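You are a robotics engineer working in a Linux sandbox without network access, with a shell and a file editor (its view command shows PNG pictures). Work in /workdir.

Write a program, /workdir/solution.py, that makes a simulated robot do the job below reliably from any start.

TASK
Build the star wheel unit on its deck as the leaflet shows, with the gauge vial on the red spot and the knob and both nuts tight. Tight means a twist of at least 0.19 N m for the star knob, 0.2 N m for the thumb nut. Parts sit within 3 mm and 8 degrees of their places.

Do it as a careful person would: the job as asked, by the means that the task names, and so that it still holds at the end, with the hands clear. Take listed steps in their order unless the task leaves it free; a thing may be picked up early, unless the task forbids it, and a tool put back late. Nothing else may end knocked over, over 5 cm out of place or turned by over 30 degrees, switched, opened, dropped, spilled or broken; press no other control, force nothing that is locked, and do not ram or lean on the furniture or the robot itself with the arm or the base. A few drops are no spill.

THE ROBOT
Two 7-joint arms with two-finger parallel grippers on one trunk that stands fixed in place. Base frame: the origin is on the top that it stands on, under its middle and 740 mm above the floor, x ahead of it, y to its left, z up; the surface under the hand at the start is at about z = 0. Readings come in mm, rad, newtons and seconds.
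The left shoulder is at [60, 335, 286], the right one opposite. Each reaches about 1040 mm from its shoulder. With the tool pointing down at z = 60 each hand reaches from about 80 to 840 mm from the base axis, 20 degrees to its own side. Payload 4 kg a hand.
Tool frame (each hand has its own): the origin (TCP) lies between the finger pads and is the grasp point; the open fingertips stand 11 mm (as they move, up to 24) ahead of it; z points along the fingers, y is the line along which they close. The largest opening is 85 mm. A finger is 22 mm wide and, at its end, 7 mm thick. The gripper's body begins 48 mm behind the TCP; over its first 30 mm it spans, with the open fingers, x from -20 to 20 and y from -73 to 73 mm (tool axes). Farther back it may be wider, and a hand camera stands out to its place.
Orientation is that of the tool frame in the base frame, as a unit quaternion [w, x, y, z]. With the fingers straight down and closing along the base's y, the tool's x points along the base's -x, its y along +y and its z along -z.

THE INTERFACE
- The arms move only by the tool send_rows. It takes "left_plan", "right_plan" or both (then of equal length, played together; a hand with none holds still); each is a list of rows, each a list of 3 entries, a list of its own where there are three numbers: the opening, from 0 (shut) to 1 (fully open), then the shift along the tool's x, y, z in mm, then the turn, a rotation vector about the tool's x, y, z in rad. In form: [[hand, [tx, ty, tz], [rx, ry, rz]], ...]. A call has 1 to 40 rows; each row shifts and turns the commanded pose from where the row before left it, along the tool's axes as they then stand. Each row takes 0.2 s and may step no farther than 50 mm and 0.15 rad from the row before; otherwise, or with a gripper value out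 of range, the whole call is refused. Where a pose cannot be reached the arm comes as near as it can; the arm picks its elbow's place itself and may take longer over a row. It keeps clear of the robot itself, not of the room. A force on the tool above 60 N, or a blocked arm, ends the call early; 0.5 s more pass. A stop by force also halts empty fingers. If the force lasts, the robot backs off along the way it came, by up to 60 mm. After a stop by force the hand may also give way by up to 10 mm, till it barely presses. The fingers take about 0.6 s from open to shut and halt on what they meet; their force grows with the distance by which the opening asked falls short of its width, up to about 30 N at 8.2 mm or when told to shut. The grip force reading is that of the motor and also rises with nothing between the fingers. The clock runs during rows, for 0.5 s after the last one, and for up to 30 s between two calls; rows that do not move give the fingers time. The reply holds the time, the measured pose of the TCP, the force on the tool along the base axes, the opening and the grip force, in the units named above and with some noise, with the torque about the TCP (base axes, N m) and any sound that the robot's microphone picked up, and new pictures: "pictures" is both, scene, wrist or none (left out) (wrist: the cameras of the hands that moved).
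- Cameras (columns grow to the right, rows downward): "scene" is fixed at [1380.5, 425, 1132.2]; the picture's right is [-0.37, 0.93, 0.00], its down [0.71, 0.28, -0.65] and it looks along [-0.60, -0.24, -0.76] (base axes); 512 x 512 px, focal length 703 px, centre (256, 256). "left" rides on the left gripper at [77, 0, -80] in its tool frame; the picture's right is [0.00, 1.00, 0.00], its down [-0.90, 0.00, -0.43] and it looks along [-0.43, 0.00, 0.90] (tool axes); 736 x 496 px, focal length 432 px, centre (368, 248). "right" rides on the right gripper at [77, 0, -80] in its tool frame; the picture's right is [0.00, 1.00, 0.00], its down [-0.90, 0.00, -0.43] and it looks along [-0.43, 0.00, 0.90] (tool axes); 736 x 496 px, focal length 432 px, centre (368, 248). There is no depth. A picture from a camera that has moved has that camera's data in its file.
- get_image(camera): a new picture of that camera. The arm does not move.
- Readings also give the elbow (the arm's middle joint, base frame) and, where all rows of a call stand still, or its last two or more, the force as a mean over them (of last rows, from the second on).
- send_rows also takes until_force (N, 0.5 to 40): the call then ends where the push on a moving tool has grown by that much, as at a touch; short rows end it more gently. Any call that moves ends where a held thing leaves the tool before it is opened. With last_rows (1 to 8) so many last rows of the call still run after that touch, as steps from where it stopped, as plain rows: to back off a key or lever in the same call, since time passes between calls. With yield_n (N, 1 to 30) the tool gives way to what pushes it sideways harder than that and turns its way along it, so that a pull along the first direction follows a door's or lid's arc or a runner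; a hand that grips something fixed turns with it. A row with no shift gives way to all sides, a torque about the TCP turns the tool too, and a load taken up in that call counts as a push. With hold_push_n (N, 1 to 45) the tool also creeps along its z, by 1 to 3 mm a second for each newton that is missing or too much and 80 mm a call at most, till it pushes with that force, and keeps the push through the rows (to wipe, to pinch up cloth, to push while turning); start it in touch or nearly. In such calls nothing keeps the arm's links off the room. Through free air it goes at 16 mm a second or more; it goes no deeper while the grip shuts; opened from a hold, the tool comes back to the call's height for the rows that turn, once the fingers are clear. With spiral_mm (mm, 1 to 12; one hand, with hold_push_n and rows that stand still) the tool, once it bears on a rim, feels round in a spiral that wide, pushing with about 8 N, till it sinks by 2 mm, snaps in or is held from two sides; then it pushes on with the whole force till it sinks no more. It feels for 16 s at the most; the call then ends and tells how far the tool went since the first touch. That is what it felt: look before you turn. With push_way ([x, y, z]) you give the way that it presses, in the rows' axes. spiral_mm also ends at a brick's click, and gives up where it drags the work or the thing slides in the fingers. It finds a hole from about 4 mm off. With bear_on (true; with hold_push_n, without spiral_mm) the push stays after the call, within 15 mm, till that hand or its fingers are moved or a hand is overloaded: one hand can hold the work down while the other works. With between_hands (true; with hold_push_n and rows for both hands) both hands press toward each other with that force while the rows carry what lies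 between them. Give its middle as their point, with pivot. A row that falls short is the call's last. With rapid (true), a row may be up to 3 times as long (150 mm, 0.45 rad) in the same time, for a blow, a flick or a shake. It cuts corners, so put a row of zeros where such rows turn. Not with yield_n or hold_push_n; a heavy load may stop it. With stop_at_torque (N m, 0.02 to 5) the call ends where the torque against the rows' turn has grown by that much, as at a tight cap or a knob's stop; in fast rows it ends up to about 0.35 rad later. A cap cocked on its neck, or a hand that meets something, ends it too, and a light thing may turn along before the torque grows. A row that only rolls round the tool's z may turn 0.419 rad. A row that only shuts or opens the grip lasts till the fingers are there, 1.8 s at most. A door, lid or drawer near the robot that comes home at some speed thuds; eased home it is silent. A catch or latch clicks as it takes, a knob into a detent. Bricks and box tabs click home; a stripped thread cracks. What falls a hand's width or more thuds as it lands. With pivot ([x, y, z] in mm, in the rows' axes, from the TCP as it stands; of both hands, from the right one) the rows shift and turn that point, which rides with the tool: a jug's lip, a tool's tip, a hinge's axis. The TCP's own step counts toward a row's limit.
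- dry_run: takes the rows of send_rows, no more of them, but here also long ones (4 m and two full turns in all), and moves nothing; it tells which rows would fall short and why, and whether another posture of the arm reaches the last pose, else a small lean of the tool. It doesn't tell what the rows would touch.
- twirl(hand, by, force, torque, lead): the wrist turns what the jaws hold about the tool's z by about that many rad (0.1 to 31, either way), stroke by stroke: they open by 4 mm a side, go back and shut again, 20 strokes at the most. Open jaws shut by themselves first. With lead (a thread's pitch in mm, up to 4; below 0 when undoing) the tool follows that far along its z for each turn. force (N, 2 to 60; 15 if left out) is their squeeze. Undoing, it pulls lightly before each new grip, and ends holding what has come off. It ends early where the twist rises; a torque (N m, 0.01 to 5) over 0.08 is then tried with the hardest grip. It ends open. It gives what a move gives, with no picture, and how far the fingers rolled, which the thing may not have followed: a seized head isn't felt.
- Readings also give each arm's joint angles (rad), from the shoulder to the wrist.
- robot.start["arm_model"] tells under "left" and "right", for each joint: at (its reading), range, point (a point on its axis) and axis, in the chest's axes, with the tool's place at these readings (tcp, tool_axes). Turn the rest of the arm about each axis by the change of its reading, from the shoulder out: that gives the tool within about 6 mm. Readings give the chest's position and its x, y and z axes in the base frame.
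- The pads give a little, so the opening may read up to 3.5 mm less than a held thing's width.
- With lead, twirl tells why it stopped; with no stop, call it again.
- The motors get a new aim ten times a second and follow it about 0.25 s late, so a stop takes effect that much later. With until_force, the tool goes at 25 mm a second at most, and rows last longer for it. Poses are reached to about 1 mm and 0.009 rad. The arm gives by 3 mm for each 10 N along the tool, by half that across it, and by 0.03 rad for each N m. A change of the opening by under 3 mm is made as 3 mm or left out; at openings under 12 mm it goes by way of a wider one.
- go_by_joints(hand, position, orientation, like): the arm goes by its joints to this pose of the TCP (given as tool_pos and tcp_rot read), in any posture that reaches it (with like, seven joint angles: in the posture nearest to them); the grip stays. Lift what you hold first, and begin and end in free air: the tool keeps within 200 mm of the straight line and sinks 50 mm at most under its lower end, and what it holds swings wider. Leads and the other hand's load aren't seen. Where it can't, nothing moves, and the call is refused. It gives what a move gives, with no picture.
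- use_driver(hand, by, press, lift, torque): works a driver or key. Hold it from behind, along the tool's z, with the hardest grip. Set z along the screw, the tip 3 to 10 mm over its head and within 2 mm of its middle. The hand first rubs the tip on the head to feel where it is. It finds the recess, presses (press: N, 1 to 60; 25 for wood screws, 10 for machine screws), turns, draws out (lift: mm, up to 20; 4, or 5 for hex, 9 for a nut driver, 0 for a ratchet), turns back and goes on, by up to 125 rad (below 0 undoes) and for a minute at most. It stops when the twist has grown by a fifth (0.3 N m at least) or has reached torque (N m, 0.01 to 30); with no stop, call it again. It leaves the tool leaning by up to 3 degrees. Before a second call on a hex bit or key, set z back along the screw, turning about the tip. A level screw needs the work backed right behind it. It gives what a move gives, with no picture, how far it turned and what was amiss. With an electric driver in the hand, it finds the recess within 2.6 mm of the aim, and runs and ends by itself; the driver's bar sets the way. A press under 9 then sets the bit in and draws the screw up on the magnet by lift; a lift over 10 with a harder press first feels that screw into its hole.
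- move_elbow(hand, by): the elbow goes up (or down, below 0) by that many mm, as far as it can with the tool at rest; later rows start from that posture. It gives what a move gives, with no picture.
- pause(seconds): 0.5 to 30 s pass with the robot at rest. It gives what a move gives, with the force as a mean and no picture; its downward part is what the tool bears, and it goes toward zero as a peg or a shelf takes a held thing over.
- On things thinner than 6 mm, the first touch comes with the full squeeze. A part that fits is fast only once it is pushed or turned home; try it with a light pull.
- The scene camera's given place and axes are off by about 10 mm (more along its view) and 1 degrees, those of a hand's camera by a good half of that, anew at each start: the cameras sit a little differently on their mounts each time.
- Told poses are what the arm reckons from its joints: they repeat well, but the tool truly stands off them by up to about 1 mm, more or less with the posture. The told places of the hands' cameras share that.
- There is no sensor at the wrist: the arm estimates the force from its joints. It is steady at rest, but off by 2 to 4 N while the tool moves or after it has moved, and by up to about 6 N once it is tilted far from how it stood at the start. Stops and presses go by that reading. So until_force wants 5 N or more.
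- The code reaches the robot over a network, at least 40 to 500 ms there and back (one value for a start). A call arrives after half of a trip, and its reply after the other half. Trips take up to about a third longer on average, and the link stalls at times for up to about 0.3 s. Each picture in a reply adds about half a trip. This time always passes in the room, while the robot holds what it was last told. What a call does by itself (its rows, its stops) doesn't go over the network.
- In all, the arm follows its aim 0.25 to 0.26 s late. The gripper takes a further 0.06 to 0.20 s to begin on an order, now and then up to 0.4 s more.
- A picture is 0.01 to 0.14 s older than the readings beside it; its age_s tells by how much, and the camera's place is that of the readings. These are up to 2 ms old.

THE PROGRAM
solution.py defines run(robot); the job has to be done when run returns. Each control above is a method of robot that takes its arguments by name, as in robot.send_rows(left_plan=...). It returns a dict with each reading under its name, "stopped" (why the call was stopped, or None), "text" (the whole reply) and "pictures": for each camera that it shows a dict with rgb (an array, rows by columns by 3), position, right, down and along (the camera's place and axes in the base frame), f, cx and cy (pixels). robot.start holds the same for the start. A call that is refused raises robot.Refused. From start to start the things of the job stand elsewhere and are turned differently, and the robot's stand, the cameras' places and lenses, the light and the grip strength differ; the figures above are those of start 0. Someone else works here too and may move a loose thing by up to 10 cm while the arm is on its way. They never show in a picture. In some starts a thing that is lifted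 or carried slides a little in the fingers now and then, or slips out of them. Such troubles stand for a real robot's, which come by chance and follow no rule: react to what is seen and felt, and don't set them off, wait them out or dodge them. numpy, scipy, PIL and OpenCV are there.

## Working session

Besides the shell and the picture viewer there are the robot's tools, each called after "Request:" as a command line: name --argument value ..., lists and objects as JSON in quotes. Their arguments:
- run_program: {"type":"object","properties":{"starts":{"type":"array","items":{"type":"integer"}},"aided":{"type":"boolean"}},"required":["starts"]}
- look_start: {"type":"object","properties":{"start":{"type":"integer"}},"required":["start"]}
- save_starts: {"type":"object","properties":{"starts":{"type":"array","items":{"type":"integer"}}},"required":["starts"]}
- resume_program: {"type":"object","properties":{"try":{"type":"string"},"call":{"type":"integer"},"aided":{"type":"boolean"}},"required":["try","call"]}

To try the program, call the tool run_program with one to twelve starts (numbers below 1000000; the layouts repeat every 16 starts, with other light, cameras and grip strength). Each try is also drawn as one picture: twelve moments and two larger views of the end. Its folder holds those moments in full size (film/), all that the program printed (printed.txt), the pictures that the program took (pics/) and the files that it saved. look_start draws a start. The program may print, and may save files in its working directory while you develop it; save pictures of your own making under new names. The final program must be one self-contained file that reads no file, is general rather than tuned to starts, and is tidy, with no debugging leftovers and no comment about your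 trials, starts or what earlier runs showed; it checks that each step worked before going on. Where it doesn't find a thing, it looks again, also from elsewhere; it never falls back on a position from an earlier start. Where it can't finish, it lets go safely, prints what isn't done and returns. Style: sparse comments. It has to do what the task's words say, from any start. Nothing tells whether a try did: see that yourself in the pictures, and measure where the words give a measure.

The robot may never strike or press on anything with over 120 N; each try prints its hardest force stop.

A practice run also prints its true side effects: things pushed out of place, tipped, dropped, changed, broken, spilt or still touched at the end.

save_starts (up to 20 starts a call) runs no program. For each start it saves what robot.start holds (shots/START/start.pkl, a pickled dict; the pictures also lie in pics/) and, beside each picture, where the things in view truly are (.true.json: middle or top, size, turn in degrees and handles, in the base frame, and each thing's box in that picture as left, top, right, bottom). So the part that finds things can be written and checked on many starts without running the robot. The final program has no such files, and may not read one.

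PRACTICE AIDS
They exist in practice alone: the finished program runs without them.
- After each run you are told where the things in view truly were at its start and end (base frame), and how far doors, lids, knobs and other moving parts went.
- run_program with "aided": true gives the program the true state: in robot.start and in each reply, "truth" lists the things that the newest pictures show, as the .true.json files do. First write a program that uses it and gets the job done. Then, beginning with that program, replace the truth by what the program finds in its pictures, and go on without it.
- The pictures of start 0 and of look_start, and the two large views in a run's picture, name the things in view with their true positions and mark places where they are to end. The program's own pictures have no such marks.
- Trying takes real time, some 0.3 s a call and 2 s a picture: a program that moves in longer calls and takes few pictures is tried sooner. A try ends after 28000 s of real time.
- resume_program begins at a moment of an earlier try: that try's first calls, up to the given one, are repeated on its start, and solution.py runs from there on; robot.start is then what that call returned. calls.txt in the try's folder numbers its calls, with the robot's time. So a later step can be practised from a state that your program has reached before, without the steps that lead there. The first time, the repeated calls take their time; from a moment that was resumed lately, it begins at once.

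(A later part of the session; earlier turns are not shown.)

```bash
cd /workdir; cat src/d_arm.py
```

```text
# ---------------------------------------------------------------- the arms

UPPER_ARM, FOREARM, WRIST_TO_TCP, LINK_RADIUS = 420.8, 314.4, 309.5, 52.0
ELBOW_SWING = 100.0     # for each rad that the wrist turns
FULL_OPENING = 85.0


def between(start, goal, step, turn=0.13):
    """Poses along the straight way from start (left out) to goal."""
    spin = Rotation.from_matrix(start[:3, :3].T @ goal[:3, :3]).as_rotvec()
    way = goal[:3, 3] - start[:3, 3]
    count = int(max(1, np.ceil(np.linalg.norm(way) / step), np.ceil(np.linalg.norm(spin) / turn)))
    return [frame(start[:3, 3] + way * k, start[:3, :3] @ Rotation.from_rotvec(spin * k).as_matrix())
            for k in np.arange(1, count + 1) / count]


class Arm:
    def __init__(self, robot, side):
        self.robot, self.side = robot, side
        self.sign = 1 if side == "left" else -1
        self.shoulder = np.array(robot.start["chest position"]) + (*robot.start["arm_model"][side]["point"][0][:2], 0)
        self.parking = frame(self.shoulder + (470, 0, 165), aim(0, 0.3))
        self.grip = FULL_OPENING
        self.take(robot.start)
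        self.goal = self.pose
        self.mount = inverse(self.pose) @ camera_pose(robot.start["pictures"][side])
        self.deck = self.hold = None

    def take(self, reply):
        self.reply = reply
        w, x, y, z = reply[self.side + "_tcp_rot"]
        self.pose = frame(reply[self.side + "_tool_pos"], Rotation.from_quat([x, y, z, w]).as_matrix())
        self.opening = reply[self.side + "_opening"]
        self.force = np.array(reply.get(self.side + "_mean force", reply[self.side + "_ft_force"]))
        self.joints = np.array(reply[self.side + "_joint angles"])
        self.elbow = np.array(reply[self.side + "_elbow"])
        return reply

    def bearing(self, point):
        return np.arctan2(*(point[:2] - self.shoulder[:2])[::-1])

    def posture(self, pose):
        """Joint angles with the elbow on top, how well they keep off their limits, the elbow and the wrist."""
        wrist = pose[:3, 3] - WRIST_TO_TCP * pose[:3, 2]
        way = wrist - self.shoulder
        length, bearing = np.linalg.norm(way), self.bearing(wrist)
        bend = np.arccos(np.clip((length ** 2 - UPPER_ARM ** 2 - FOREARM ** 2) / (2 * UPPER_ARM * FOREARM), -1, 1))
        lean = np.arccos(way[2] / length) - np.arctan2(FOREARM * np.sin(bend), UPPER_ARM + FOREARM * np.cos(bend))
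        rest = (rot_z(bearing) @ rot_y(lean + bend)).T @ pose[:3, :3] @ rot_z(PI)
        swing, nod = np.arctan2(rest[1, 2], rest[0, 2]), np.arccos(np.clip(rest[2, 2], -1, 1))
        roll = np.arctan2(rest[2, 1], -rest[2, 0])
        joints = np.array([-bearing * self.sign, lean, 0, bend, swing * self.sign, nod, roll * self.sign])
        slack = min(lean - 0.02, (724 - length) / 100, 2.44 - bend, rest[0, 2] - 0.17, 1.95 - nod,
                    2.6 - abs(roll), 2.2 - abs(bearing))
        return joints, slack, self.shoulder + rot_z(bearing) @ rot_y(lean) @ UP * UPPER_ARM, wrist

    def link_spheres(self, pose):
        """Spheres round the links, wider at the elbow, which swings aside as the tool rolls."""
        _, _, elbow, wrist = self.posture(pose)
        along = np.linspace(0, 1, 7)[:, None]
        centres = np.vstack([wrist + along[1:] * (elbow - wrist), elbow + along[1:-2] * (self.shoulder - elbow)])
        return np.c_[centres, LINK_RADIUS + 25 * np.r_[along[1:], 1 - along[1:-2]]]

    def elbow_astray(self):
        return np.linalg.norm(self.elbow - self.posture(self.pose)[2])

    def wrist_flipped(self):
        return self.joints[5] < 0

    def centre_elbow(self):
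        for _ in range(3):
            if self.elbow_astray() > 25:
                self.take(self.robot.move_elbow(hand=self.side, by=150))

    def unfold(self):
        """Rises, and goes by the joints to the parking place."""
        self.move(shifted(self.goal, UP * max(0, 380 - self.goal[2, 3])))
        x, y, z, w = Rotation.from_matrix(self.parking[:3, :3]).as_quat()
        self.take(self.robot.go_by_joints(hand=self.side, position=self.parking[:3, 3].tolist(), orientation=[w, x, y, z],
                                          like=self.posture(self.parking)[0].tolist()))
        self.goal = self.pose

    def follow(self, poses, **options):
        """Sends the poses as rows, and tells whether they all ran."""
        for first in range(0, len(poses), 40):
            rows = []
            for pose in poses[first:first + 40]:
                step = inverse(self.goal) @ pose
                rows.append([float(np.clip(self.grip / FULL_OPENING, 0, 1)), step[:3, 3].tolist(),
                             Rotation.from_matrix(step[:3, :3]).as_rotvec().tolist()])
                self.goal = pose
            reply = self.take(self.robot.send_rows(**{self.side + "_plan": rows}, **options))
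            arrived = not reply["stopped"] and np.linalg.norm(self.pose[:3, 3] - self.goal[:3, 3]) < 4.5
            if not arrived:
                self.goal = self.pose
            if self.hold and self.opening < self.hold.width / 2:
                part, self.hold = self.hold.part, None
                raise part.lose(self.pose[:3, 3], "slipped out of the fingers")
            if not arrived:
                return False
        return True

    def move(self, goal, step=25, **options):
        return self.follow(between(self.goal, goal, step), **options)

    def settle(self, goal, step=25):
        """Moves to goal and takes out what the arm falls short by."""
        arrived = self.move(goal, step)
        for _ in range(3):
            miss = inverse(self.pose) @ goal
            if np.linalg.norm(miss[:3, 3]) < 0.45 and Rotation.from_matrix(miss[:3, :3]).magnitude() < 0.006:
                break
            self.goal = self.pose
            arrived = self.move(goal)
        return arrived

    def feel_in(self):
        """Presses down and feels round in a spiral till the held part sinks in."""
        self.follow([self.goal] * 3, hold_push_n=7, spiral_mm=4, push_way=(-self.goal[2, :3]).tolist())

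    def unroll(self):
        """Rolls the tool back to the middle of its range."""
        guess = -1.3 * self.sign * self.joints[6]
        turn = guess + wrap(-self.sign * self.posture(self.pose)[0][6] - guess)
        return self.follow([self.goal @ flat(yaw=turn * k) for k in np.linspace(0, 1, int(abs(turn) / 0.3) + 2)[1:]])

        self.grip = opening
        self.follow([self.goal])

    def twirl(self, by, force, torque, lead):
        """Turns what stands between the fingers, and tells whether the twist rose to that torque."""
        reply = self.take(self.robot.twirl(hand=self.side, by=by, force=force, torque=torque, lead=lead))
        self.goal, self.grip = self.pose, self.opening
        return "twist" in (reply["stopped"] or "")

    def shape(self):
        """Spheres round the hand and what it holds."""
        if self.hold:
            return np.vstack([hand_spheres(self.opening), load_spheres(self.hold.kind, self.hold.pose)])
        return np.vstack([hand_spheres(self.opening), hand_spheres(self.grip)])

    def look(self):
        self.follow([self.goal], pictures="wrist")
        return View(self.reply["pictures"][self.side], self.pose, self.mount, self.opening)


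class Room:
    """What is known to stand around, and ways through it for one arm while the other is parked."""

    def __init__(self, arms):
        self.arms = arms
        self.deck = self.leaflet = self.ground = None
        self.parts, self.obstacles = [], []

    def posts(self):
        """The shaft and the studs, as upright cylinders."""
        if self.deck is None:
            return []
        shaft = self.deck[:2, 3]
        return ([(*shaft, 11, 0, DECK_TOP + 66), (*shaft, 5, 0, DECK_TOP + SHAFT_TOP)] +
                [(*apply(self.deck, (*stud, 0))[:2], 5, 0, DECK_TOP + STUD_TOP) for stud in STUDS])

    def cylinders(self, leave_out, wary=False):
        rows = [(0, 0, 75, 0, 900), (-60, 0, 90, 0, 900)] + [(*arm.shoulder[:2], 52, 0, 240) for arm in self.arms]
        rows += self.posts() + self.obstacles
        for part in self.parts:
            if part not in leave_out:
                rows += list(part.cylinders())
                if wary and part.kind is VIAL and not part.fitted:
                    rows.append((*part.pose[:2, 3], 115, 0, VIAL.height))
        return np.array(rows, float)

    def blockers(self, part):
        """What may hide the part from a camera."""
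        return self.cylinders([part])[4:] + (0, 0, -1, 1, -1)

    def part_on(self, seat):
        return next((part for part in self.parts if part.fitted and part.kind is seat.kind
                     and apart(part.pose, self.deck @ seat.pose) < 10), None)

    def done(self, seat):
        part = self.part_on(seat)
        return part is not None and (part.tight or not part.kind.pitch)

    def over_deck(self, point):
        x, y, _ = apply(inverse(self.deck), point)
        return DECK_BOX[0] < x < DECK_BOX[1] and DECK_BOX[2] < y < DECK_BOX[3]

    def off_wall(self, points):
        """The least distance to the wall, which stands behind the leaflet and behind both shoulders."""
        if self.leaflet is None:
            return np.full(np.shape(points)[:-1], 1000.0)
        to_leaflet = inverse(self.leaflet)
        behind = max([LEAFLET_DEPTH + 30] + [100 - apply(to_leaflet, arm.shoulder)[0] for arm in self.arms])
        return apply(to_leaflet, points)[..., 0] + behind

    def gaps(self, spheres, arm, leave_out=(), wary=False):
        """For each sphere, the distance to the nearest thing above the bench."""
        centres, radii = spheres[:, :3], spheres[:, 3]
        posts = self.cylinders(leave_out, wary)
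        out = np.hypot(centres[:, :1] - posts[:, 0], centres[:, 1:2] - posts[:, 1]) - posts[:, 2]
        over = np.maximum(centres[:, 2:] - posts[:, 4], posts[:, 3] - centres[:, 2:])
        gaps = [(np.hypot(np.maximum(out, 0), np.maximum(over, 0)) + np.minimum(np.maximum(out, over), 0)).min(1)]
        if self.deck is not None:
            x, y, z = apply(inverse(self.deck), centres).T
            out = [np.maximum(DECK_BOX[0] - x, x - DECK_BOX[1]), np.abs(y) - DECK_BOX[3], z]
            gaps.append(np.linalg.norm(np.maximum(out, 0), axis=0))
        if self.leaflet is not None:
            x, y, z = apply(inverse(self.leaflet), centres).T
            face = (x * LEAFLET_TOP + z * LEAFLET_RUN) / np.hypot(LEAFLET_TOP, LEAFLET_RUN)
            out = [np.maximum(face, z - LEAFLET_TOP), np.abs(y) - LEAFLET_HALF]
            gaps += [np.linalg.norm(np.maximum(out, 0), axis=0) - 6, self.off_wall(centres)]
        for other in self.arms:
            if other is not arm:
                hand = hand_spheres(FULL_OPENING)[::3]
                body = np.vstack([np.c_[apply(other.parking, hand[:, :3]), hand[:, 3] + 25],
                                  other.link_spheres(other.parking)])
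                gaps.append((np.linalg.norm(centres[:, None] - body[:, :3], axis=2) - body[:, 3] - 20).min(1))
        return np.min(gaps, 0) - radii

    def clearance(self, arm, poses, shape, leave_out=(), wary=False, floor=False):
        """The least gap round the arm and its shape at these poses; minus infinity if one is out of reach."""
        spheres = []
        for pose in poses:
            if arm.posture(pose)[1] < -0.03:
                return -np.inf
            spheres += [np.c_[apply(pose, shape[:, :3]), shape[:, 3]], arm.link_spheres(pose)]
        spheres = np.vstack(spheres)
        gap = self.gaps(spheres, arm, leave_out, wary).min()
        return min(gap, (spheres[:, 2] - spheres[:, 3]).min() - 30) if floor else gap

    def route(self, arm, start, goal, shape, leave_out=()):
        """Legs of a clear way from start to goal: up, round the shoulder, and down. None if there is none."""
        def cylindrical(pose):
            heading, tilt = heading_and_tilt(pose)
            bearing = arm.bearing(pose[:3, 3])
            return np.array([bearing, np.hypot(*(pose[:2, 3] - arm.shoulder[:2])), pose[2, 3], wrap(heading - bearing), tilt])

        def cartesian(bearing, radius, z, turn, tilt):
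            return frame((*(arm.shoulder[:2] + polar(radius, bearing)), z), aim(bearing + turn, tilt))

        def swing(a, b, bow):
            one, two = cylindrical(a), cylindrical(b)
            spans = np.abs(two - one) * (max(one[1], two[1]), 1, 1, 200, 200)
            count = int(np.hypot(np.linalg.norm(spans), 2 * bow) / 28) + 1
            poses = [a] + [cartesian(*(one + k * (two - one) + (0, bow * np.sin(PI * k), 0, 0, 0)))
                           for k in np.arange(1, count) / count] + [b]
            return [pose for pair in zip(poses, poses[1:]) for pose in between(*pair, 45, 0.145)]

        ends = min(4, *(self.clearance(arm, [pose], shape, leave_out) - 1 for pose in (start, goal)))
        if ends == -np.inf:
            return None
        best, best_gap = None, 1.5
        for wary in (True, False):
            for bow in (0, -70, 70, -150):
                for height in (0, *range(60, 200, 15), *range(200, 460, 40)):
                    if 0 < height <= min(start[2, 3], goal[2, 3]):
                        continue
                    a, b = (shifted(pose, UP * max(0, height - pose[2, 3])) for pose in (start, goal))
                    legs = [between(start, a, 30), swing(a, b, bow), between(b, goal, 25)]
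                    gap = self.clearance(arm, legs[1], shape, leave_out, wary, floor=True)
                    if gap > best_gap and self.clearance(arm, legs[0] + legs[2], shape, leave_out) >= ends:
                        best, best_gap = legs, gap + 0.5
                        if gap >= 14:
                            return legs
        return best

    def viewpoint(self, arm, target, distance, turns=(0, 0.5, -0.5, 1, -1, 1.6, -1.6), tilts=(0.45, 0.25, 0.65, 0, 0.85, -0.2)):
        """A clear pose of the tool from which its camera looks at target; None if there is none."""
        shape = hand_spheres(FULL_OPENING)
        for tilt in tilts:
            for turn in turns:
                axes = frame(rotation=aim(arm.bearing(target) + turn, tilt))
                camera = axes @ arm.mount
                pose = shifted(axes, target - distance * camera[:3, 2] - camera[:3, 3])
                if arm.posture(pose)[1] > 0 and self.clearance(arm, [pose], shape, floor=True) > 20:
                    return pose
        return None


# ---------------------------------------------------------------- grasps

TILTS = (0, 0.26, -0.26, 0.5, -0.5, 0.7, 0.85, 0.97, 1.08)
RIGHTING_TILTS = np.arange(-0.78, 1.1, 0.13)
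SIDES = {GUIDE: (PI / 2, PI), KNOB: (0, PI / 7)}        # first heading that suits the outline, and the step to the next
KEYED = {GUIDE: 2 * PI, WHITE: PI / 2, BLUE: PI / 2}    # turn between the ways in which the part fits
LIFT = 40.0


def grasp_pose(kind, point, heading, tilt):
    """The tool's pose for holding a part whose grip point stands at point."""
    axes = aim(heading, tilt)
    side = 1 if tilt >= 0 else -1
    corner = axes @ (-11 * side, 0, tip_ahead(kind.width))
    inward = rot_z(heading)[:, 0] * side * 11 * max(0, 1 - abs(tilt) / 0.6)
    return frame(point + UP * kind.grip_z - inward - corner, axes)


def lowest_corner(pose, kind):
    """The height of the fingertips' lowest corner."""
    return apply(pose, [(x, 0, tip_ahead(kind.width)) for x in (-11, 11)])[:, 2].min()


def pinch_pose(part, heading, tilt):
    """The tool's pose for holding a part that lies on its side or stands on its head."""
    kind, axes = part.kind, aim(heading, tilt)
    pose = frame(part.pinch - axes[:, 2] * (tip_ahead(kind.width) - 6), axes)
    pose = shifted(pose, part.pose[:3, 2] * max(0, kind.grip_z - lowest_corner(inverse(part.pose) @ pose, kind)))
    return shifted(pose, UP * max(0, part.grip_point[2] + 1.8 - lowest_corner(pose, kind)))


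def load_spheres(kind, held):
    """Points over the underside and round the top of a part in the hand, as spheres."""
    points = []
    for x, y, radius, bottom, top in kind.solids:
        for r in np.arange(radius, 0, -14):
            rim = arc(r, count=max(4, int(r / 2.5)), centre=(x, y))[:, :2]
            points += [np.c_[rim, np.full(len(rim), z)] for z in ((bottom, top) if r == radius else (bottom,))]
    points = apply(held, np.vstack(points))
    return np.c_[points, np.zeros(len(points))]


@dataclass(eq=False)
class Seat:
    """A place for a part, in the deck's frame, and the height from which it is lowered there."""
    kind: Kind
    pose: np.ndarray
    entry: float
    on_bench: bool = False
    lean: float = 0     # in which the part is set down; None for the one that it had

    @property
    def rise(self):
        return self.entry - self.pose[2, 3]


def seats_in_order():
    def on_shaft(kind, z):
        return [Seat(kind, flat(z=z), SHAFT_TOP)]

    def on_studs(kind, z):
        return [Seat(kind, flat(*stud, z), STUD_TOP) for stud in STUDS]

    return [on_shaft(COLLAR, 0), on_shaft(WHITE, 10), on_shaft(SPACER, 32), on_shaft(BLUE, 46), on_studs(SLEEVE, 0),
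            [Seat(GUIDE, flat(z=22), STUD_TOP)], on_studs(NUT, 34), [Seat(VIAL, flat(*SPOT), 56)],
            on_shaft(DISC, 68), on_shaft(KNOB, 78)]


@dataclass
class Plan:
    arm: Arm
    part: Part
    seat: Seat
    heading: float
    tilt: float
    spare: float            # by how much the opening exceeds the part's width
    cost: float = 0
    target: np.ndarray = None

    @property
    def rough(self):
        """Whether a tumbled part is only to be shifted, for which any grasp will do."""
        return self.seat.lean is None and not self.part.upright

    @property
    def opening(self):
        if self.rough:
            rim = load_spheres(self.part.kind, self.part.pose)[:, :3] - self.part.middle
            return 2 * np.abs(rim @ rot_z(self.heading)[:, 1]).max() + self.spare
        return self.part.kind.width + self.spare

    def grasp(self):
        """The tool's pose on the part as it now stands."""
        part, heading = self.part, self.heading
        if self.rough:
            return grasp_pose(part.kind, np.r_[part.middle[:2], part.grip_point[2] + 4.5 - part.kind.grip_z], heading, self.tilt)
        if not part.upright:
            heading += wrap(part.axis_heading - heading, PI) * part.lying
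            return pinch_pose(part, heading, self.tilt)
        if part.kind in SIDES:
            first, step = SIDES[part.kind]
            heading += wrap(yaw_of(part.pose) + first - heading, step)
        return grasp_pose(part.kind, part.grip_point, heading, self.tilt)

    def hover(self):
        grasp = self.grasp()
        return shifted(grasp, UP * (self.part.cylinders()[:, 4].max() + 22 - lowest_corner(grasp, self.part.kind)))


class Planner:
    """Chooses the hand and the grasp that take a part to a place."""

    def __init__(self, room):
        self.room = room

    def strain(self, arm, poses, opening, part, least, ample):
        """How unwelcome these poses are, by their gaps and joint limits; infinite if they won't do."""
        slack = min(arm.posture(pose)[1] for pose in poses)
        shape = hand_spheres(opening)
        low = apply(poses[0], shape[:, :3])[:, 2] - shape[:, 3]
        if slack < 0 or low[shape[:, 3] > 8].min() < 9 + least:
            return np.inf
        gap = self.room.clearance(arm, poses, shape, [part])
        if gap < least:
            return np.inf
        joints, _, elbow, _ = arm.posture(poses[0])
        cramped = max(0, 1 - self.room.off_wall(elbow) / 400)
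        return 2 * max(0, 1 - gap / ample) + 3 * max(0, 0.25 - slack) + 0.1 * joints[6] ** 2 + 2 * cramped

    def pick_strain(self, plan, least=1.0):
        if plan.opening > FULL_OPENING:
            return np.inf
        poses = [plan.grasp(), plan.hover(), shifted(plan.grasp(), UP * LIFT)]
        strain = self.strain(plan.arm, poses, plan.opening, plan.part, least, 14)
        return strain + max(1.6 * plan.tilt, -3.5 * plan.tilt) + plan.rough * plan.opening / 10

    def place_strain(self, arm, part, held, seat, target, least):
        release = target @ inverse(held)
        poses = [shifted(release, UP * z) for z in (3, 3 + seat.rise / 2, seat.rise + 12)]
        if seat.on_bench:
            load = load_spheres(part.kind, target)
            if self.room.gaps(load, arm, [part]).min() < 22:
                return np.inf
            poses.append(shifted(release, UP * 2 * LIFT))
        elif part.kind.pitch:
            if self.room.off_wall(arm.posture(release)[2]) < LINK_RADIUS + 2.2 * ELBOW_SWING:
                return np.inf
            poses += [poses[0] @ flat(yaw=turn) for turn in (-0.8, 0.8)]
        return self.strain(arm, poses, part.kind.width + 7, part, least, 14 if seat.on_bench else 5)

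    def placing(self, arm, part, held, seat, least=1.0):
        """The least strain of letting go of a part so held at its seat, and the part's pose there."""
        home = arm.deck @ seat.pose
        if part.kind in KEYED and not seat.on_bench:
            targets = [home @ flat(yaw=turn) for turn in np.arange(0, 6, KEYED[part.kind])]
        elif seat.lean is None:
            centred = shifted(part.pose, -np.r_[part.middle[:2], part.grip_point[2]])
            targets = [home @ flat(yaw=k * PI / 12) @ centred for k in range(24)]
        else:
            spin = -heading_and_tilt(inverse(held))[0]
            targets = [home @ flat(yaw=k * PI / 12) @ resting(part.kind, lean, spin)
                       for lean in {seat.lean, -seat.lean} for k in range(24)]
        return min(((self.place_strain(arm, part, held, seat, target, least), target) for target in targets),
                   key=lambda item: item[0])

    def grasps(self, arm, part, seat, spare):
        kind = part.kind
        tilts = (0,) if kind.pitch and not seat.on_bench else TILTS[:3] if kind is GUIDE else TILTS
        first, step = SIDES.get(kind, (arm.bearing(part.grip_point) - yaw_of(part.pose), PI / 12))
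        first += yaw_of(part.pose)
        aligned = part.lying and seat.lean is not None
        if not part.upright:
            tilts, first, step = TILTS if seat.lean is None else RIGHTING_TILTS, part.axis_heading, PI if aligned else PI / 6
        plans = [Plan(arm, part, seat, first + turn, tilt, spare) for tilt in tilts for turn in np.arange(0, 6.2, step)]
        if aligned:
            plans = [plan for plan in plans if plan.grasp()[:3, 2] @ part.pose[:3, 2] < 0.05]
        for plan in plans:
            plan.cost = self.pick_strain(plan)
        return [plan for plan in plans if np.isfinite(plan.cost)]

    def direct(self, part, seat, spare=16):
        """The best plan that takes the part straight to the seat, or None."""
        best, known = None, {}
        for plan in sorted((plan for arm in self.room.arms for plan in self.grasps(arm, part, seat, spare)),
                           key=lambda plan: plan.cost):
            if best and plan.cost >= best.cost:
                break
            held = inverse(plan.grasp()) @ part.pose
            key = plan.arm, plan.tilt, plan.heading if part.kind.period or part.lying else 0
            if key not in known:
                known[key] = self.placing(plan.arm, part, held, seat)
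            strain, plan.target = known[key]
            plan.cost += strain
            if plan.cost < (best.cost if best else np.inf):
                if self.room.route(plan.arm, plan.arm.parking, plan.hover(), hand_spheres(plan.opening)):
                    best = plan
        return best

    def free_seats(self, kind):
        """Places on the bench within the ground that the parts took up, the freest and nearest to the deck first."""
        room = self.room
        places = np.mgrid[-300:301:40, -440:441:40].reshape(2, -1).T.astype(float)
        points = apply(room.deck, np.c_[places, np.full(len(places), -DECK_TOP)])
        inside = np.array([cv2.pointPolygonTest(room.ground, point[:2], True) > 0 for point in points])
        gaps = room.gaps(np.c_[points, np.full(len(points), kind.solids[0][2])], None)
        merit = np.minimum(gaps, 70) - 0.1 * np.hypot(*places.T)
        return [Seat(kind, flat(*places[i], -DECK_TOP), 15 - DECK_TOP, on_bench=True)
                for i in np.argsort(-merit) if inside[i] and gaps[i] > 25]

    def relay(self, part, seat, spare):
        """A plan that puts the part down where a hand can take it on to its seat, or None."""
        for stop in self.free_seats(part.kind)[:12]:
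            plan = self.direct(part, stop, spare)
            if plan and self.direct(Part(part.kind, plan.target), seat):
                return plan
        return None

    def options(self, part, stops, lean):
        """Plans that set the part down at one of these stops, those with the wider opening first."""
        for spare in (16, 8):
            for stop in stops:
                plan = self.direct(part, replace(stop, lean=lean), spare)
                if plan:
                    yield plan

    def righting(self, part):
        """A plan that stands a tumbled part up, or else lays or shifts it to where that can be done."""
        stops = self.free_seats(part.kind)[:30:2]
        for lean in (0 if part.lying else PI / 2, None):
            for plan in self.options(part, stops, lean):
                after = Part(part.kind, plan.target)
                if not after.lying or any(self.options(after, stops[:5], 0)):
                    return plan
        raise Trouble("no hand can stand the %s up" % part.kind.name)

    def choose(self, seats):
        """The plan for the first of these seats, with the part that suits it best."""
        parts = [part for part in self.room.parts if part.kind is seats[0].kind and not part.fitted]
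        for part in parts:
            if not part.upright:
                return self.righting(part)
        options = [[(part, self.direct(part, seat)) for part, seat in zip(order, seats)] for order in permutations(parts)]
        part, plan = min(options, key=lambda option: sum(plan.cost if plan else 20 for _, plan in option))[0]
        seat = seats[0]
        plan = plan or self.direct(part, seat, 8) or self.relay(part, seat, 16) or self.relay(part, seat, 8)
        if plan is None:
            raise Trouble("no hand can take the %s to its place" % part.kind.name)
        return plan
```

```bash
cd /workdir; head -c 29000 src/e_job.py
```

```text
# ---------------------------------------------------------------- the job

# Turn and tilt of the hand, the camera's distance, and how far to the left of the deck's middle it looks.
CALIBRATION_VIEWS = ((0, 0.45, 340, 0), (-0.7, 0.6, 270, 70), (-1.4, 0, 245, -60), (0, 0, 250, 80), (0, 0, 250, -80),
                     (1.4, 0, 245, 60), (0.7, 0.6, 270, -70))
# Places to look at, in the deck's frame: a first round, and a second for what is missing or in doubt.
SURVEYS = (((130, 330), (-130, 330), (20, 40), (190, -40), (130, -280), (-90, -280)),
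           ((-220, -300), (0, -400), (220, -380), (230, -150), (230, 170), (220, 400), (0, 300), (-220, 220), (-170, 0)))
LIKE_ENOUGH = 0.58
RUN_DOWN_TORQUE, FINAL_TORQUE, PROOF_TORQUE = 0.28, 0.5, 0.24


class Job:
    def __init__(self, robot):
        self.robot = robot
        self.arms = [Arm(robot, "left"), Arm(robot, "right")]
        self.room = Room(self.arms)
        self.planner = Planner(self.room)
        self.active = None

    # ------------------------------------------------ getting about

    def travel(self, arm, goal):
        """Goes to goal by a clear way; where there is none, by way of the parking place or from higher up."""
        for attempt in range(4):
            if arm.wrist_flipped():
                arm.unfold()
            if self.go(arm, goal):
                return
            arm.centre_elbow()
            if self.go(arm, arm.parking):
                continue
            if attempt:
                arm.unfold()
            else:
                arm.move(shifted(arm.goal, UP * 50), 10, until_force=10)
        raise Trouble("the %s hand found no clear way" % arm.side)

    def go(self, arm, goal):
        legs = self.room.route(arm, arm.goal, goal, arm.shape(), [arm.hold.part] if arm.hold else [])
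        poses = []
        for leg in legs or []:
            if not np.allclose(leg[-1], poses[-1] if poses else arm.goal):
                poses += leg + leg[-1:]
        return legs is not None and self.sweep(arm, poses or [goal])

    def sweep(self, arm, poses):
        """Follows the poses in stretches short enough to keep the swinging elbow off the wall."""
        while poses:
            postures = [arm.posture(pose) for pose in [arm.pose] + poses]
            gaps = self.room.off_wall(np.array([posture[2] for posture in postures])) - LINK_RADIUS
            astray = gaps[0] + LINK_RADIUS - self.room.off_wall(arm.elbow)
            if arm.elbow_astray() > 110 or astray > 0.3 * gaps.min():
                arm.centre_elbow()
                astray = gaps[0] + LINK_RADIUS - self.room.off_wall(arm.elbow)
            wrist = np.array([posture[0][[0, 4, 6]] for posture in postures])
            swings = ELBOW_SWING * np.abs(wrist - wrist[0]).sum(1)
            count = max(2, np.cumprod(gaps - astray - swings > 10)[1:].sum())
            if not arm.follow(poses[:count]):
                return False
            poses = poses[count:]
        return True

    def use(self, arm):
        """Parks the other hand."""
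        if self.active not in (None, arm):
            self.park(self.active)
        self.active = arm

    def park(self, arm):
        self.travel(arm, arm.parking)
        arm.centre_elbow()

    def look_at(self, target, distance, arms=None, **choice):
        for arm in arms or sorted(self.arms, key=lambda arm: np.linalg.norm(target - arm.shoulder) - 120 * (arm is self.active)):
            pose = self.room.viewpoint(arm, target, distance, **choice)
            if pose is not None:
                self.use(arm)
                arm.grip = FULL_OPENING
                try:
                    self.travel(arm, pose)
                except Trouble:
                    continue
                return arm.look()
        return None

    # ------------------------------------------------ finding the way round the bench

    def find_bench(self):
        views = [View(self.robot.start["pictures"]["scene"])]
        for arm in self.arms:
            arm.unfold()
        views += [arm.look() for arm in self.arms]
        views.append(View(self.robot.get_image(camera="scene")["pictures"]["scene"]))
        deck, score = max((find_deck(view) for view in views), key=lambda found: found[1])
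        for arm in self.arms:
            if score < 0.55:
                arm.move(frame(arm.shoulder + (380, -180 * arm.sign, 70), aim(-0.4 * arm.sign, 0.4)), 40)
                views.append(arm.look())
                deck, score = find_deck(views[-1])
                arm.move(arm.parking, 40)
        if score < 0.55:
            raise Trouble("the deck was not found")
        self.room.deck = deck
        self.room.leaflet, score = find_leaflet(views, deck)
        if score < 0.4:
            raise Trouble("the leaflet was not found")

    def calibrate(self, arm):
        views, sightings = [], []
        for lift in (0, 50):
            for turn, tilt, distance, aside in CALIBRATION_VIEWS:
                middle = apply(self.room.deck, (25, 0, 0))
                target = middle + rot_z(arm.bearing(middle) + turn)[:, 1] * aside
                view = self.look_at(target, distance + lift, [arm], turns=(turn, 0.7 * turn), tilts=(tilt, tilt + 0.2, tilt - 0.2))
                if view is not None:
                    views.append(view)
                    deck, score = find_deck(view, self.room.deck)
                    if score > 0.35:
                        sightings.append((view, deck))
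                        if arm is self.arms[0] and len(sightings) == 1:
                            self.room.deck = deck
            if len(sightings) >= 4:
                mount, deck, agreement = calibrate(arm.mount, views, sightings)
                if agreement > 0.55:
                    arm.mount, arm.deck = mount, deck
                    self.room.deck = deck
                    return
        raise Trouble("the %s camera could not be set against the deck" % arm.side)

    # ------------------------------------------------ finding the parts

    def mask(self, view, leave_out=(), deck=True, leaflet=True):
        """Hides what is known to be something else."""
        room = self.room
        view.unmask()
        if deck:
            view.hide(apply(room.deck, [(x, y, z) for x in DECK_BOX[:2] for y in DECK_BOX[2:] for z in (0, -DECK_TOP)]))
        if leaflet:
            view.hide(apply(room.leaflet, [(x, y, z) for y in (-LEAFLET_HALF, LEAFLET_HALF)
                                           for x, z in ((0, 0), (-LEAFLET_RUN, LEAFLET_TOP), (-LEAFLET_DEPTH, 0))]))
        hide_cylinders(view, room.posts())
        for part in room.parts:
            if part not in leave_out and not part.lost:
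                hide_cylinders(view, part.cylinders())
        return view

    def survey(self, places):
        views = [self.look_at(apply(self.room.deck, (*place, -DECK_TOP)), 450) for place in places]
        return [view for view in views if view is not None]

    def take_stock(self):
        room, views = self.room, []
        for places, leniency in zip(SURVEYS, (0, 0.12)):
            views += self.survey(places)
            leaflet, score = find_leaflet(views, room.deck)
            if score > 0.3:
                room.leaflet = leaflet
            for kind, count in STOCK.items():
                count -= sum(part.kind is kind for part in room.parts)
                if count:
                    found = find_parts([self.mask(view) for view in views], kind, apply(room.deck, (0, 0, -DECK_TOP)), 540)
                    room.parts += [part for part in found[:count] if part.score > kind.sure - leniency]
            if len(room.parts) == sum(STOCK.values()):
                break
        missing = [kind.name for kind, count in STOCK.items() if sum(part.kind is kind for part in room.parts) < count]
        if missing:
            raise Trouble("not found: " + ", ".join(missing))
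        room.ground = cv2.convexHull(np.array([part.grip_point[:2] for part in room.parts], np.float32))

    def candidates(self, stray, views, centre, half):
        """What looks like the stray part, on the bench or on the deck, the likeliest first."""
        room, kind, found = self.room, stray.kind, []
        for on_deck in (False, True):
            masked = [self.mask(view, deck=not on_deck) for view in views]
            level = np.r_[centre[:2], room.deck[2, 3] - (0 if on_deck else DECK_TOP)]
            parts = find_parts(masked, kind, level, half)[:2]
            if kind.leans:
                places = [(masked, part.grip_point) for part in parts]
                places += [([view], place) for view in masked for place in busy_places(view, kind, level, half)]
                parts = [part for part in parts if part.score > kind.sure]
                parts += [identify(some, kind, place) for some, place in places if room.over_deck(place) == on_deck]
            found += [part for part in parts if room.over_deck(part.grip_point) == on_deck]
        found = [part for part in found if room.gaps(np.array([(*part.middle, -3)]), None, [stray])[0] > min(kind.width, kind.height) / 2]
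        return sorted(found, key=lambda part: -part.score)

    def inspect(self, guess):
        """Looks at a candidate from above and from the side, and gives what it turns out to be."""
        kind, place = guess.kind, np.r_[guess.middle[:2], guess.grip_point[2]]
        views = [self.look_at(guess.middle, 230 if kind.leans else 300, **choice)
                 for choice in ({}, dict(turns=(0.8, -0.8, 0.3, -0.3), tilts=(0.1, 0.8, 0.25, 0.65)))]
        views = [self.mask(view, deck=not self.room.over_deck(place)) for view in views if view]
        found = find_parts(views, kind, place, 20, guesses=[guess.pose] if guess.upright else [])
        likest = identify(views, kind, place) if kind.leans else Part(kind, guess.pose)
        margin = likest.score - LIKE_ENOUGH
        on_its_head = margin > 0 and not likest.upright and not likest.lying
        if found and found[0].score - kind.sure > margin and not on_its_head:
            return found[0], found[0].score - kind.sure
        return likest, margin

    def seek(self, part):
        """Finds a part again that was moved or has slipped: close by first, then all over the bench."""
        near, refuted, best = part.grip_point, [], (None, -1)
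        rounds = [(turn, tilt, None) for turn, tilt in ((0, 0.45), (1.0, 0.1), (-1.0, 0.8))]
        rounds += [(0, 0, places[i:i + 3]) for places in SURVEYS for i in range(0, len(places), 3)]
        for number, (turn, tilt, places) in enumerate(rounds, 1):
            if places:
                guesses = self.candidates(part, self.survey(places), self.room.deck[:3, 3], 540)
            else:
                view = self.look_at(near, 320, turns=(turn, 0.6 * turn, turn + 0.5, turn - 0.5), tilts=(tilt, 0.45, 0.65, 0.25, 0.85))
                guesses = self.candidates(part, [view] if view else [], near, 170)
            for guess in guesses[:4]:
                if guess.score > 0.45 and all(np.linalg.norm(guess.middle - place) > 15 for place in refuted):
                    part.pose = guess.pose
                    best = max(best, self.inspect(guess), key=lambda found: found[1])
                    refuted.append(guess.middle)
                    if best[1] > 0:
                        break
            if best[1] > (-0.2 if number == len(rounds) else -0.05 if number >= 3 else 0):
                part.pose, part.lost = best[0].pose, False
                return
        raise Trouble("the %s was not found again" % part.kind.name)

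    # ------------------------------------------------ picking and placing

    def close_look(self, arm, part):
        """Measures the part from just above it, and gives how far it stands from where it was thought to be."""
        before, view = part.grip_point, self.mask(arm.look(), [part], deck=False, leaflet=False)
        found = [other for other in find_parts([view], part.kind, before, 40, 0.3, [part.pose])
                 if other.score > part.kind.sure - (0.3 if np.linalg.norm(other.grip_point - before) < 7 else 0.1)]
        if not found:
            raise part.lose(before, "is not where it was")
        part.pose = found[0].pose
        return np.linalg.norm(part.grip_point - before)

    def fetch(self, plan):
        arm, part, kind = plan.arm, plan.part, plan.part.kind
        self.use(arm)
        arm.grip = plan.opening
        self.travel(arm, plan.hover())
        for looks in range(5):
            moved = self.close_look(arm, part) if part.upright else 0
            if moved > 10 or not np.isfinite(self.planner.pick_strain(plan, least=-1)):
                raise Trouble("the %s has been moved" % kind.name)
            arm.settle(plan.hover())
            if looks and moved < 1.5:
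                break
        grasp = plan.grasp()
        arm.move(grasp, 5, until_force=8)
        short = arm.pose[2, 3] - grasp[2, 3]
        if short < 2:
            arm.settle(grasp)
        if short < 0.7 * (kind.height - kind.grip_z):
            arm.set_grip(0)
            if abs(arm.opening - kind.width) < 3.5 or plan.rough and arm.opening > 6:
                arm.hold = Hold(arm.look(), part)
                arm.move(shifted(arm.goal, UP * LIFT), 12)
                if short >= 2 and not plan.seat.on_bench:
                    raise Trouble("the %s lay askew" % kind.name)
                return
        arm.set_grip(plan.opening)
        arm.move(shifted(arm.goal, UP * LIFT), 10)
        raise part.lose(part.grip_point, "was missed")

    def check_hold(self, arm, seat, target):
        """Looks how the part lies in the fingers, and whether it can still go to its seat like that."""
        hold = arm.hold
        if hold.update(arm.look(), self.room.blockers(hold.part)) < 0.35 and not seat.on_bench:
            raise Trouble("the %s can't be made out in the fingers" % hold.kind.name)
        release = target @ inverse(hold.pose)
        if hold.kind.pitch and not seat.on_bench and (apart(release, target) > 1.8 or PI - lean_of(release) > 0.05):
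            raise Trouble("the %s is off the wrist's axis" % hold.kind.name)
        if not np.isfinite(self.planner.place_strain(arm, hold.part, hold.pose, seat, target, -2)):
            raise Trouble("the %s has slid in the fingers" % hold.kind.name)

    def lower(self, arm, seat, target):
        """Lowers the held part till it rests on its seat, or on the start of its thread."""
        hold, kind, start = arm.hold, arm.hold.kind, seat.rise + 4
        allowed = 8 if seat.on_bench else {NUT: seat.rise - 2.5, KNOB: seat.rise + 2}.get(kind, 5)

        def above(pose, z):
            return shifted(pose, UP * z) @ inverse(hold.pose)

        def height():
            return (arm.pose @ hold.pose)[2, 3] - target[2, 3]

        self.check_hold(arm, seat, target)
        if kind is VIAL and not seat.on_bench:
            # It passes the upper wheel farther out and enters that pocket from the side.
            outside = shifted(target, 10 * arm.deck[:3, 0])
            arm.settle(above(outside, start))
            if arm.move(above(outside, 40), 4, until_force=8):
                arm.move(above(target, 40), 2, until_force=8)
                start = 3 if arm.move(above(target, 3), 4, until_force=8) else height() + 4
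        for turn in (0, 0.02, -0.02, 0.045, -0.045):
            turn *= {WHITE: 1, BLUE: 1, GUIDE: 0.5}.get(kind, 0)
            aimed = target @ flat(kind.grip_x, yaw=turn) @ flat(-kind.grip_x)
            arm.settle(above(aimed, start))
            arm.move(above(aimed, -2.5), 4, until_force=8)
            if height() > allowed and not seat.on_bench:
                arm.feel_in()
            if height() < allowed:
                return
            if seat.on_bench:
                self.room.obstacles.append((*target[:2, 3], 30, 0, height()))
                break
            start = min(height(), seat.rise) + 4
            arm.move(shifted(arm.goal, UP * 6), 3)
            self.check_hold(arm, seat, target)
        arm.move(shifted(arm.goal, UP * max(0, seat.rise + 14 - height())), 4, until_force=12)
        raise Trouble("the %s did not go down to its place" % kind.name)

    def place(self, arm, seat):
        part, kind = arm.hold.part, arm.hold.kind
        strain, target = self.planner.placing(arm, part, arm.hold.pose, seat, least=-1)
        if not np.isfinite(strain):
            raise Trouble("the %s is held the wrong way for its place" % kind.name)
        if kind is VIAL and not seat.on_bench:
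            target[:2, 3] = self.pocket(arm)
        try:
            self.travel(arm, shifted(target, UP * (seat.rise + 10)) @ inverse(arm.hold.pose))
            self.lower(arm, seat, target)
        except Trouble:
            if not part.lost or seat.on_bench or apart(part.pose, target) > 10:
                raise
            # It slipped out right over its seat, and may have dropped onto it.
            part.pose, part.fitted, part.lost = target, True, False
            arm.move(shifted(arm.goal, UP * LIFT), 10)
            return self.confirm(arm, part)
        arm.move(arm.pose)
        arm.hold = None
        part.lost = not part.upright
        part.pose, part.fitted = target, not seat.on_bench
        if kind.pitch and part.fitted:
            return self.screw_down(arm, part)
        arm.set_grip(arm.opening + 16 if seat.on_bench else kind.width + 7)
        arm.move(shifted(arm.goal, UP * (seat.rise + 25)), 10)
        if part.fitted:
            self.confirm(arm, part)

    def pocket(self, arm):
        """The middle of the lower wheel's pocket over the red spot."""
        wheel = next(part for part in self.room.parts if part.kind is WHITE)
        turn = np.clip(wrap(yaw_of(wheel.pose) - yaw_of(arm.deck), WHITE.period), -0.025, 0.025)
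        return apply(arm.deck @ flat(yaw=turn), (SPOT[0] - 0.3, 0, 0))[:2]

    def on_seat(self, view, part):
        """How high over its seat the picture shows a fitted part; None if it is not there."""
        kind = part.kind
        turns = np.linspace(0, kind.period, 12, endpoint=False) if kind is KNOB else (0,)
        heights = np.arange(-2, 15, 0.5) if kind.pitch else (0,)
        poses = np.array([part.pose @ flat(0, 0, z, turn) for z in heights for turn in turns])
        start = poses[edge_agreement(view, poses, level_edges(kind.layers[0][0], kind.height), 2).argmax()]
        pose, share = fit_part([view], kind, start, ON_SEAT, blockers=self.room.blockers(part))
        if share < 0.45 or abs(pose[2, 3] - start[2, 3]) > 7:
            return None
        part.pose = part.pose @ flat(yaw=yaw_of(inverse(part.pose) @ pose))
        return pose[2, 3] - part.pose[2, 3]

    def confirm(self, arm, part):
        """Makes sure by a picture that the part is on its seat."""
        view = arm.look()
        for turn in (0.8, -0.8, None):
            if view is not None and self.on_seat(view, part) is not None:
                return
            if turn is not None:
                view = self.look_at(part.grip_point + UP * part.kind.height, 200, turns=(turn, 0.5 * turn), tilts=(0.65, 0.45))
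        raise part.lose(part.grip_point, "is not on its seat")

    def put_aside(self, arm):
        """Sets down what the hand holds on a free part of the bench."""
        hold = arm.hold
        for seat in self.planner.free_seats(hold.kind)[:25]:
            seat.lean = None
            if np.isfinite(self.planner.placing(arm, hold.part, hold.pose, seat)[0]):
                return self.place(arm, seat)
        raise Trouble("there is no room to put the %s down" % hold.kind.name)

    # ------------------------------------------------ threads

    def centre_on(self, arm, part):
        """Sets the open fingers round a nut or the knob, and gives how far that has still to go down."""
        height = self.on_seat(arm.look(), part)
        if height is None:
            arm.move(shifted(arm.goal, UP * LIFT), 10)
            raise part.lose(part.grip_point, "is not on its thread")
        heading = heading_and_tilt(arm.pose)[0]
        grasp = grasp_pose(part.kind, part.grip_point + UP * (max(height, 0) + 0.5), heading, 0)
        if arm.pose[2, 3] > grasp[2, 3] + 10:
            arm.settle(shifted(grasp, UP * (arm.pose[2, 3] - grasp[2, 3])))
            if not arm.move(grasp, 5, until_force=8):
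                arm.move(shifted(arm.goal, UP * LIFT), 10)
                raise Trouble("the fingers did not get round the %s" % part.kind.name)
        arm.settle(grasp)
        return height

    def twirl(self, arm, part, by, force, torque):
        """Turns a nut or the knob; tells whether the twist stopped it, and how high it then stands."""
        stopped = arm.twirl(by, force, torque, np.copysign(part.kind.pitch, by))
        arm.set_grip(part.kind.width + 12)
        arm.unroll()
        return stopped, self.centre_on(arm, part)

    def run_down(self, arm, part):
        """Turns a nut or the knob down its thread, and tells whether it got to the end."""
        _, height = self.twirl(arm, part, 7, 20, RUN_DOWN_TORQUE)
        for _ in range(8):
            before = height
            stopped, height = self.twirl(arm, part, 31, 20, RUN_DOWN_TORQUE)
            if stopped or before - height < 1.5:
                if height < 2.5:
                    return True
                # It has not caught the thread well: back a little, press it on, and try again.
                self.twirl(arm, part, -3, 20, FINAL_TORQUE)
                arm.set_grip(0)
                arm.move(shifted(arm.goal, -3 * UP), 1, until_force=8)
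        return False

    def screw_down(self, arm, part, height=np.inf):
        """Runs the nut or knob between the fingers down, tightens it, proves that with a new grip, and leaves it."""
        part.tight = False
        if height < 2.5 or self.run_down(arm, part):
            for _ in range(4):
                self.twirl(arm, part, 6, 60, FINAL_TORQUE)
                stopped, height = self.twirl(arm, part, 1.5, 20, PROOF_TORQUE)
                part.tight = stopped and height < 2.5
                if part.tight:
                    break
        arm.set_grip(part.kind.width + 12)
        arm.move(shifted(arm.goal, UP * 35), 10)
        if not part.tight:
            raise Trouble("the %s did not get tight" % part.kind.name)

    def tighten(self, seat):
        """Goes back to a nut or the knob on its thread and screws it down."""
        part = self.room.part_on(seat)
        held = inverse(grasp_pose(part.kind, np.zeros(3), 0, 0))
        strain, target, arm = min(((*self.planner.placing(arm, part, held, seat, least=-1), arm) for arm in self.arms),
                                  key=lambda option: option[0] - (option[2] is self.active))
        if not np.isfinite(strain):
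            raise Trouble("no hand can reach the %s" % part.kind.name)
        self.use(arm)
        arm.grip = part.kind.width + 12
        self.travel(arm, shifted(target, UP * 40) @ inverse(held))
        self.screw_down(arm, part, self.centre_on(arm, part))

    # ------------------------------------------------ the whole

    def fill(self, seats):
        """Puts a part on the first of these seats, and tightens it if it has a thread; tries anew after a trouble."""
        seat = seats[0]
        for _ in range(16):
            if self.room.done(seat):
                return
            for part in self.room.parts:
                if part.lost:
                    self.seek(part)
            try:
                if self.active and self.active.hold:
                    self.put_aside(self.active)
                elif self.room.part_on(seat):
                    self.tighten(seat)
                else:
                    plan = self.planner.choose(seats)
                    self.fetch(plan)
                    self.place(plan.arm, plan.seat)
            except Trouble as trouble:
                print("Trying again:", trouble)
        if not self.room.part_on(seat):
            raise Trouble("the %s could not be put in its place" % seat.kind.name)

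    def build(self):
        self.find_bench()
        for arm in self.arms:
            self.calibrate(arm)
        self.take_stock()
        for seats in seats_in_order():
            for i in range(len(seats)):
                self.fill(seats[i:])
            if seats[0].kind is NUT:
                # The second nut may have eased the first.
                self.room.part_on(seats[0]).tight = False
                self.fill(seats[:1])
        self.use(None)

    def let_go(self):
        """Sets down what is held and takes the hand away."""
        arm = self.active
        if arm and arm.hold:
            with suppress(Trouble):
                self.put_aside(arm)
        if arm and arm.hold:
            arm.hold = None
            arm.move(shifted(arm.goal, -UP * arm.goal[2, 3]), 5, until_force=8)
        if arm:
            arm.set_grip(min(arm.opening + 12, FULL_OPENING))
            arm.move(shifted(arm.goal, UP * LIFT), 10, until_force=12)
            self.park(arm)


def run(robot):
    job = Job(robot)
    try:
        job.build()
    except (Trouble, robot.Refused) as trouble:
        print("Stopped:", trouble)
        with suppress(Trouble, robot.Refused):
            job.let_go()
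    left = [("tightening the " if job.room.part_on(seat) else "fitting the ") + seat.kind.name
            for seats in seats_in_order() for seat in seats if not job.room.done(seat)]
    print("Not done: " + ", ".join(left) if left else "The star wheel unit is built.")
```

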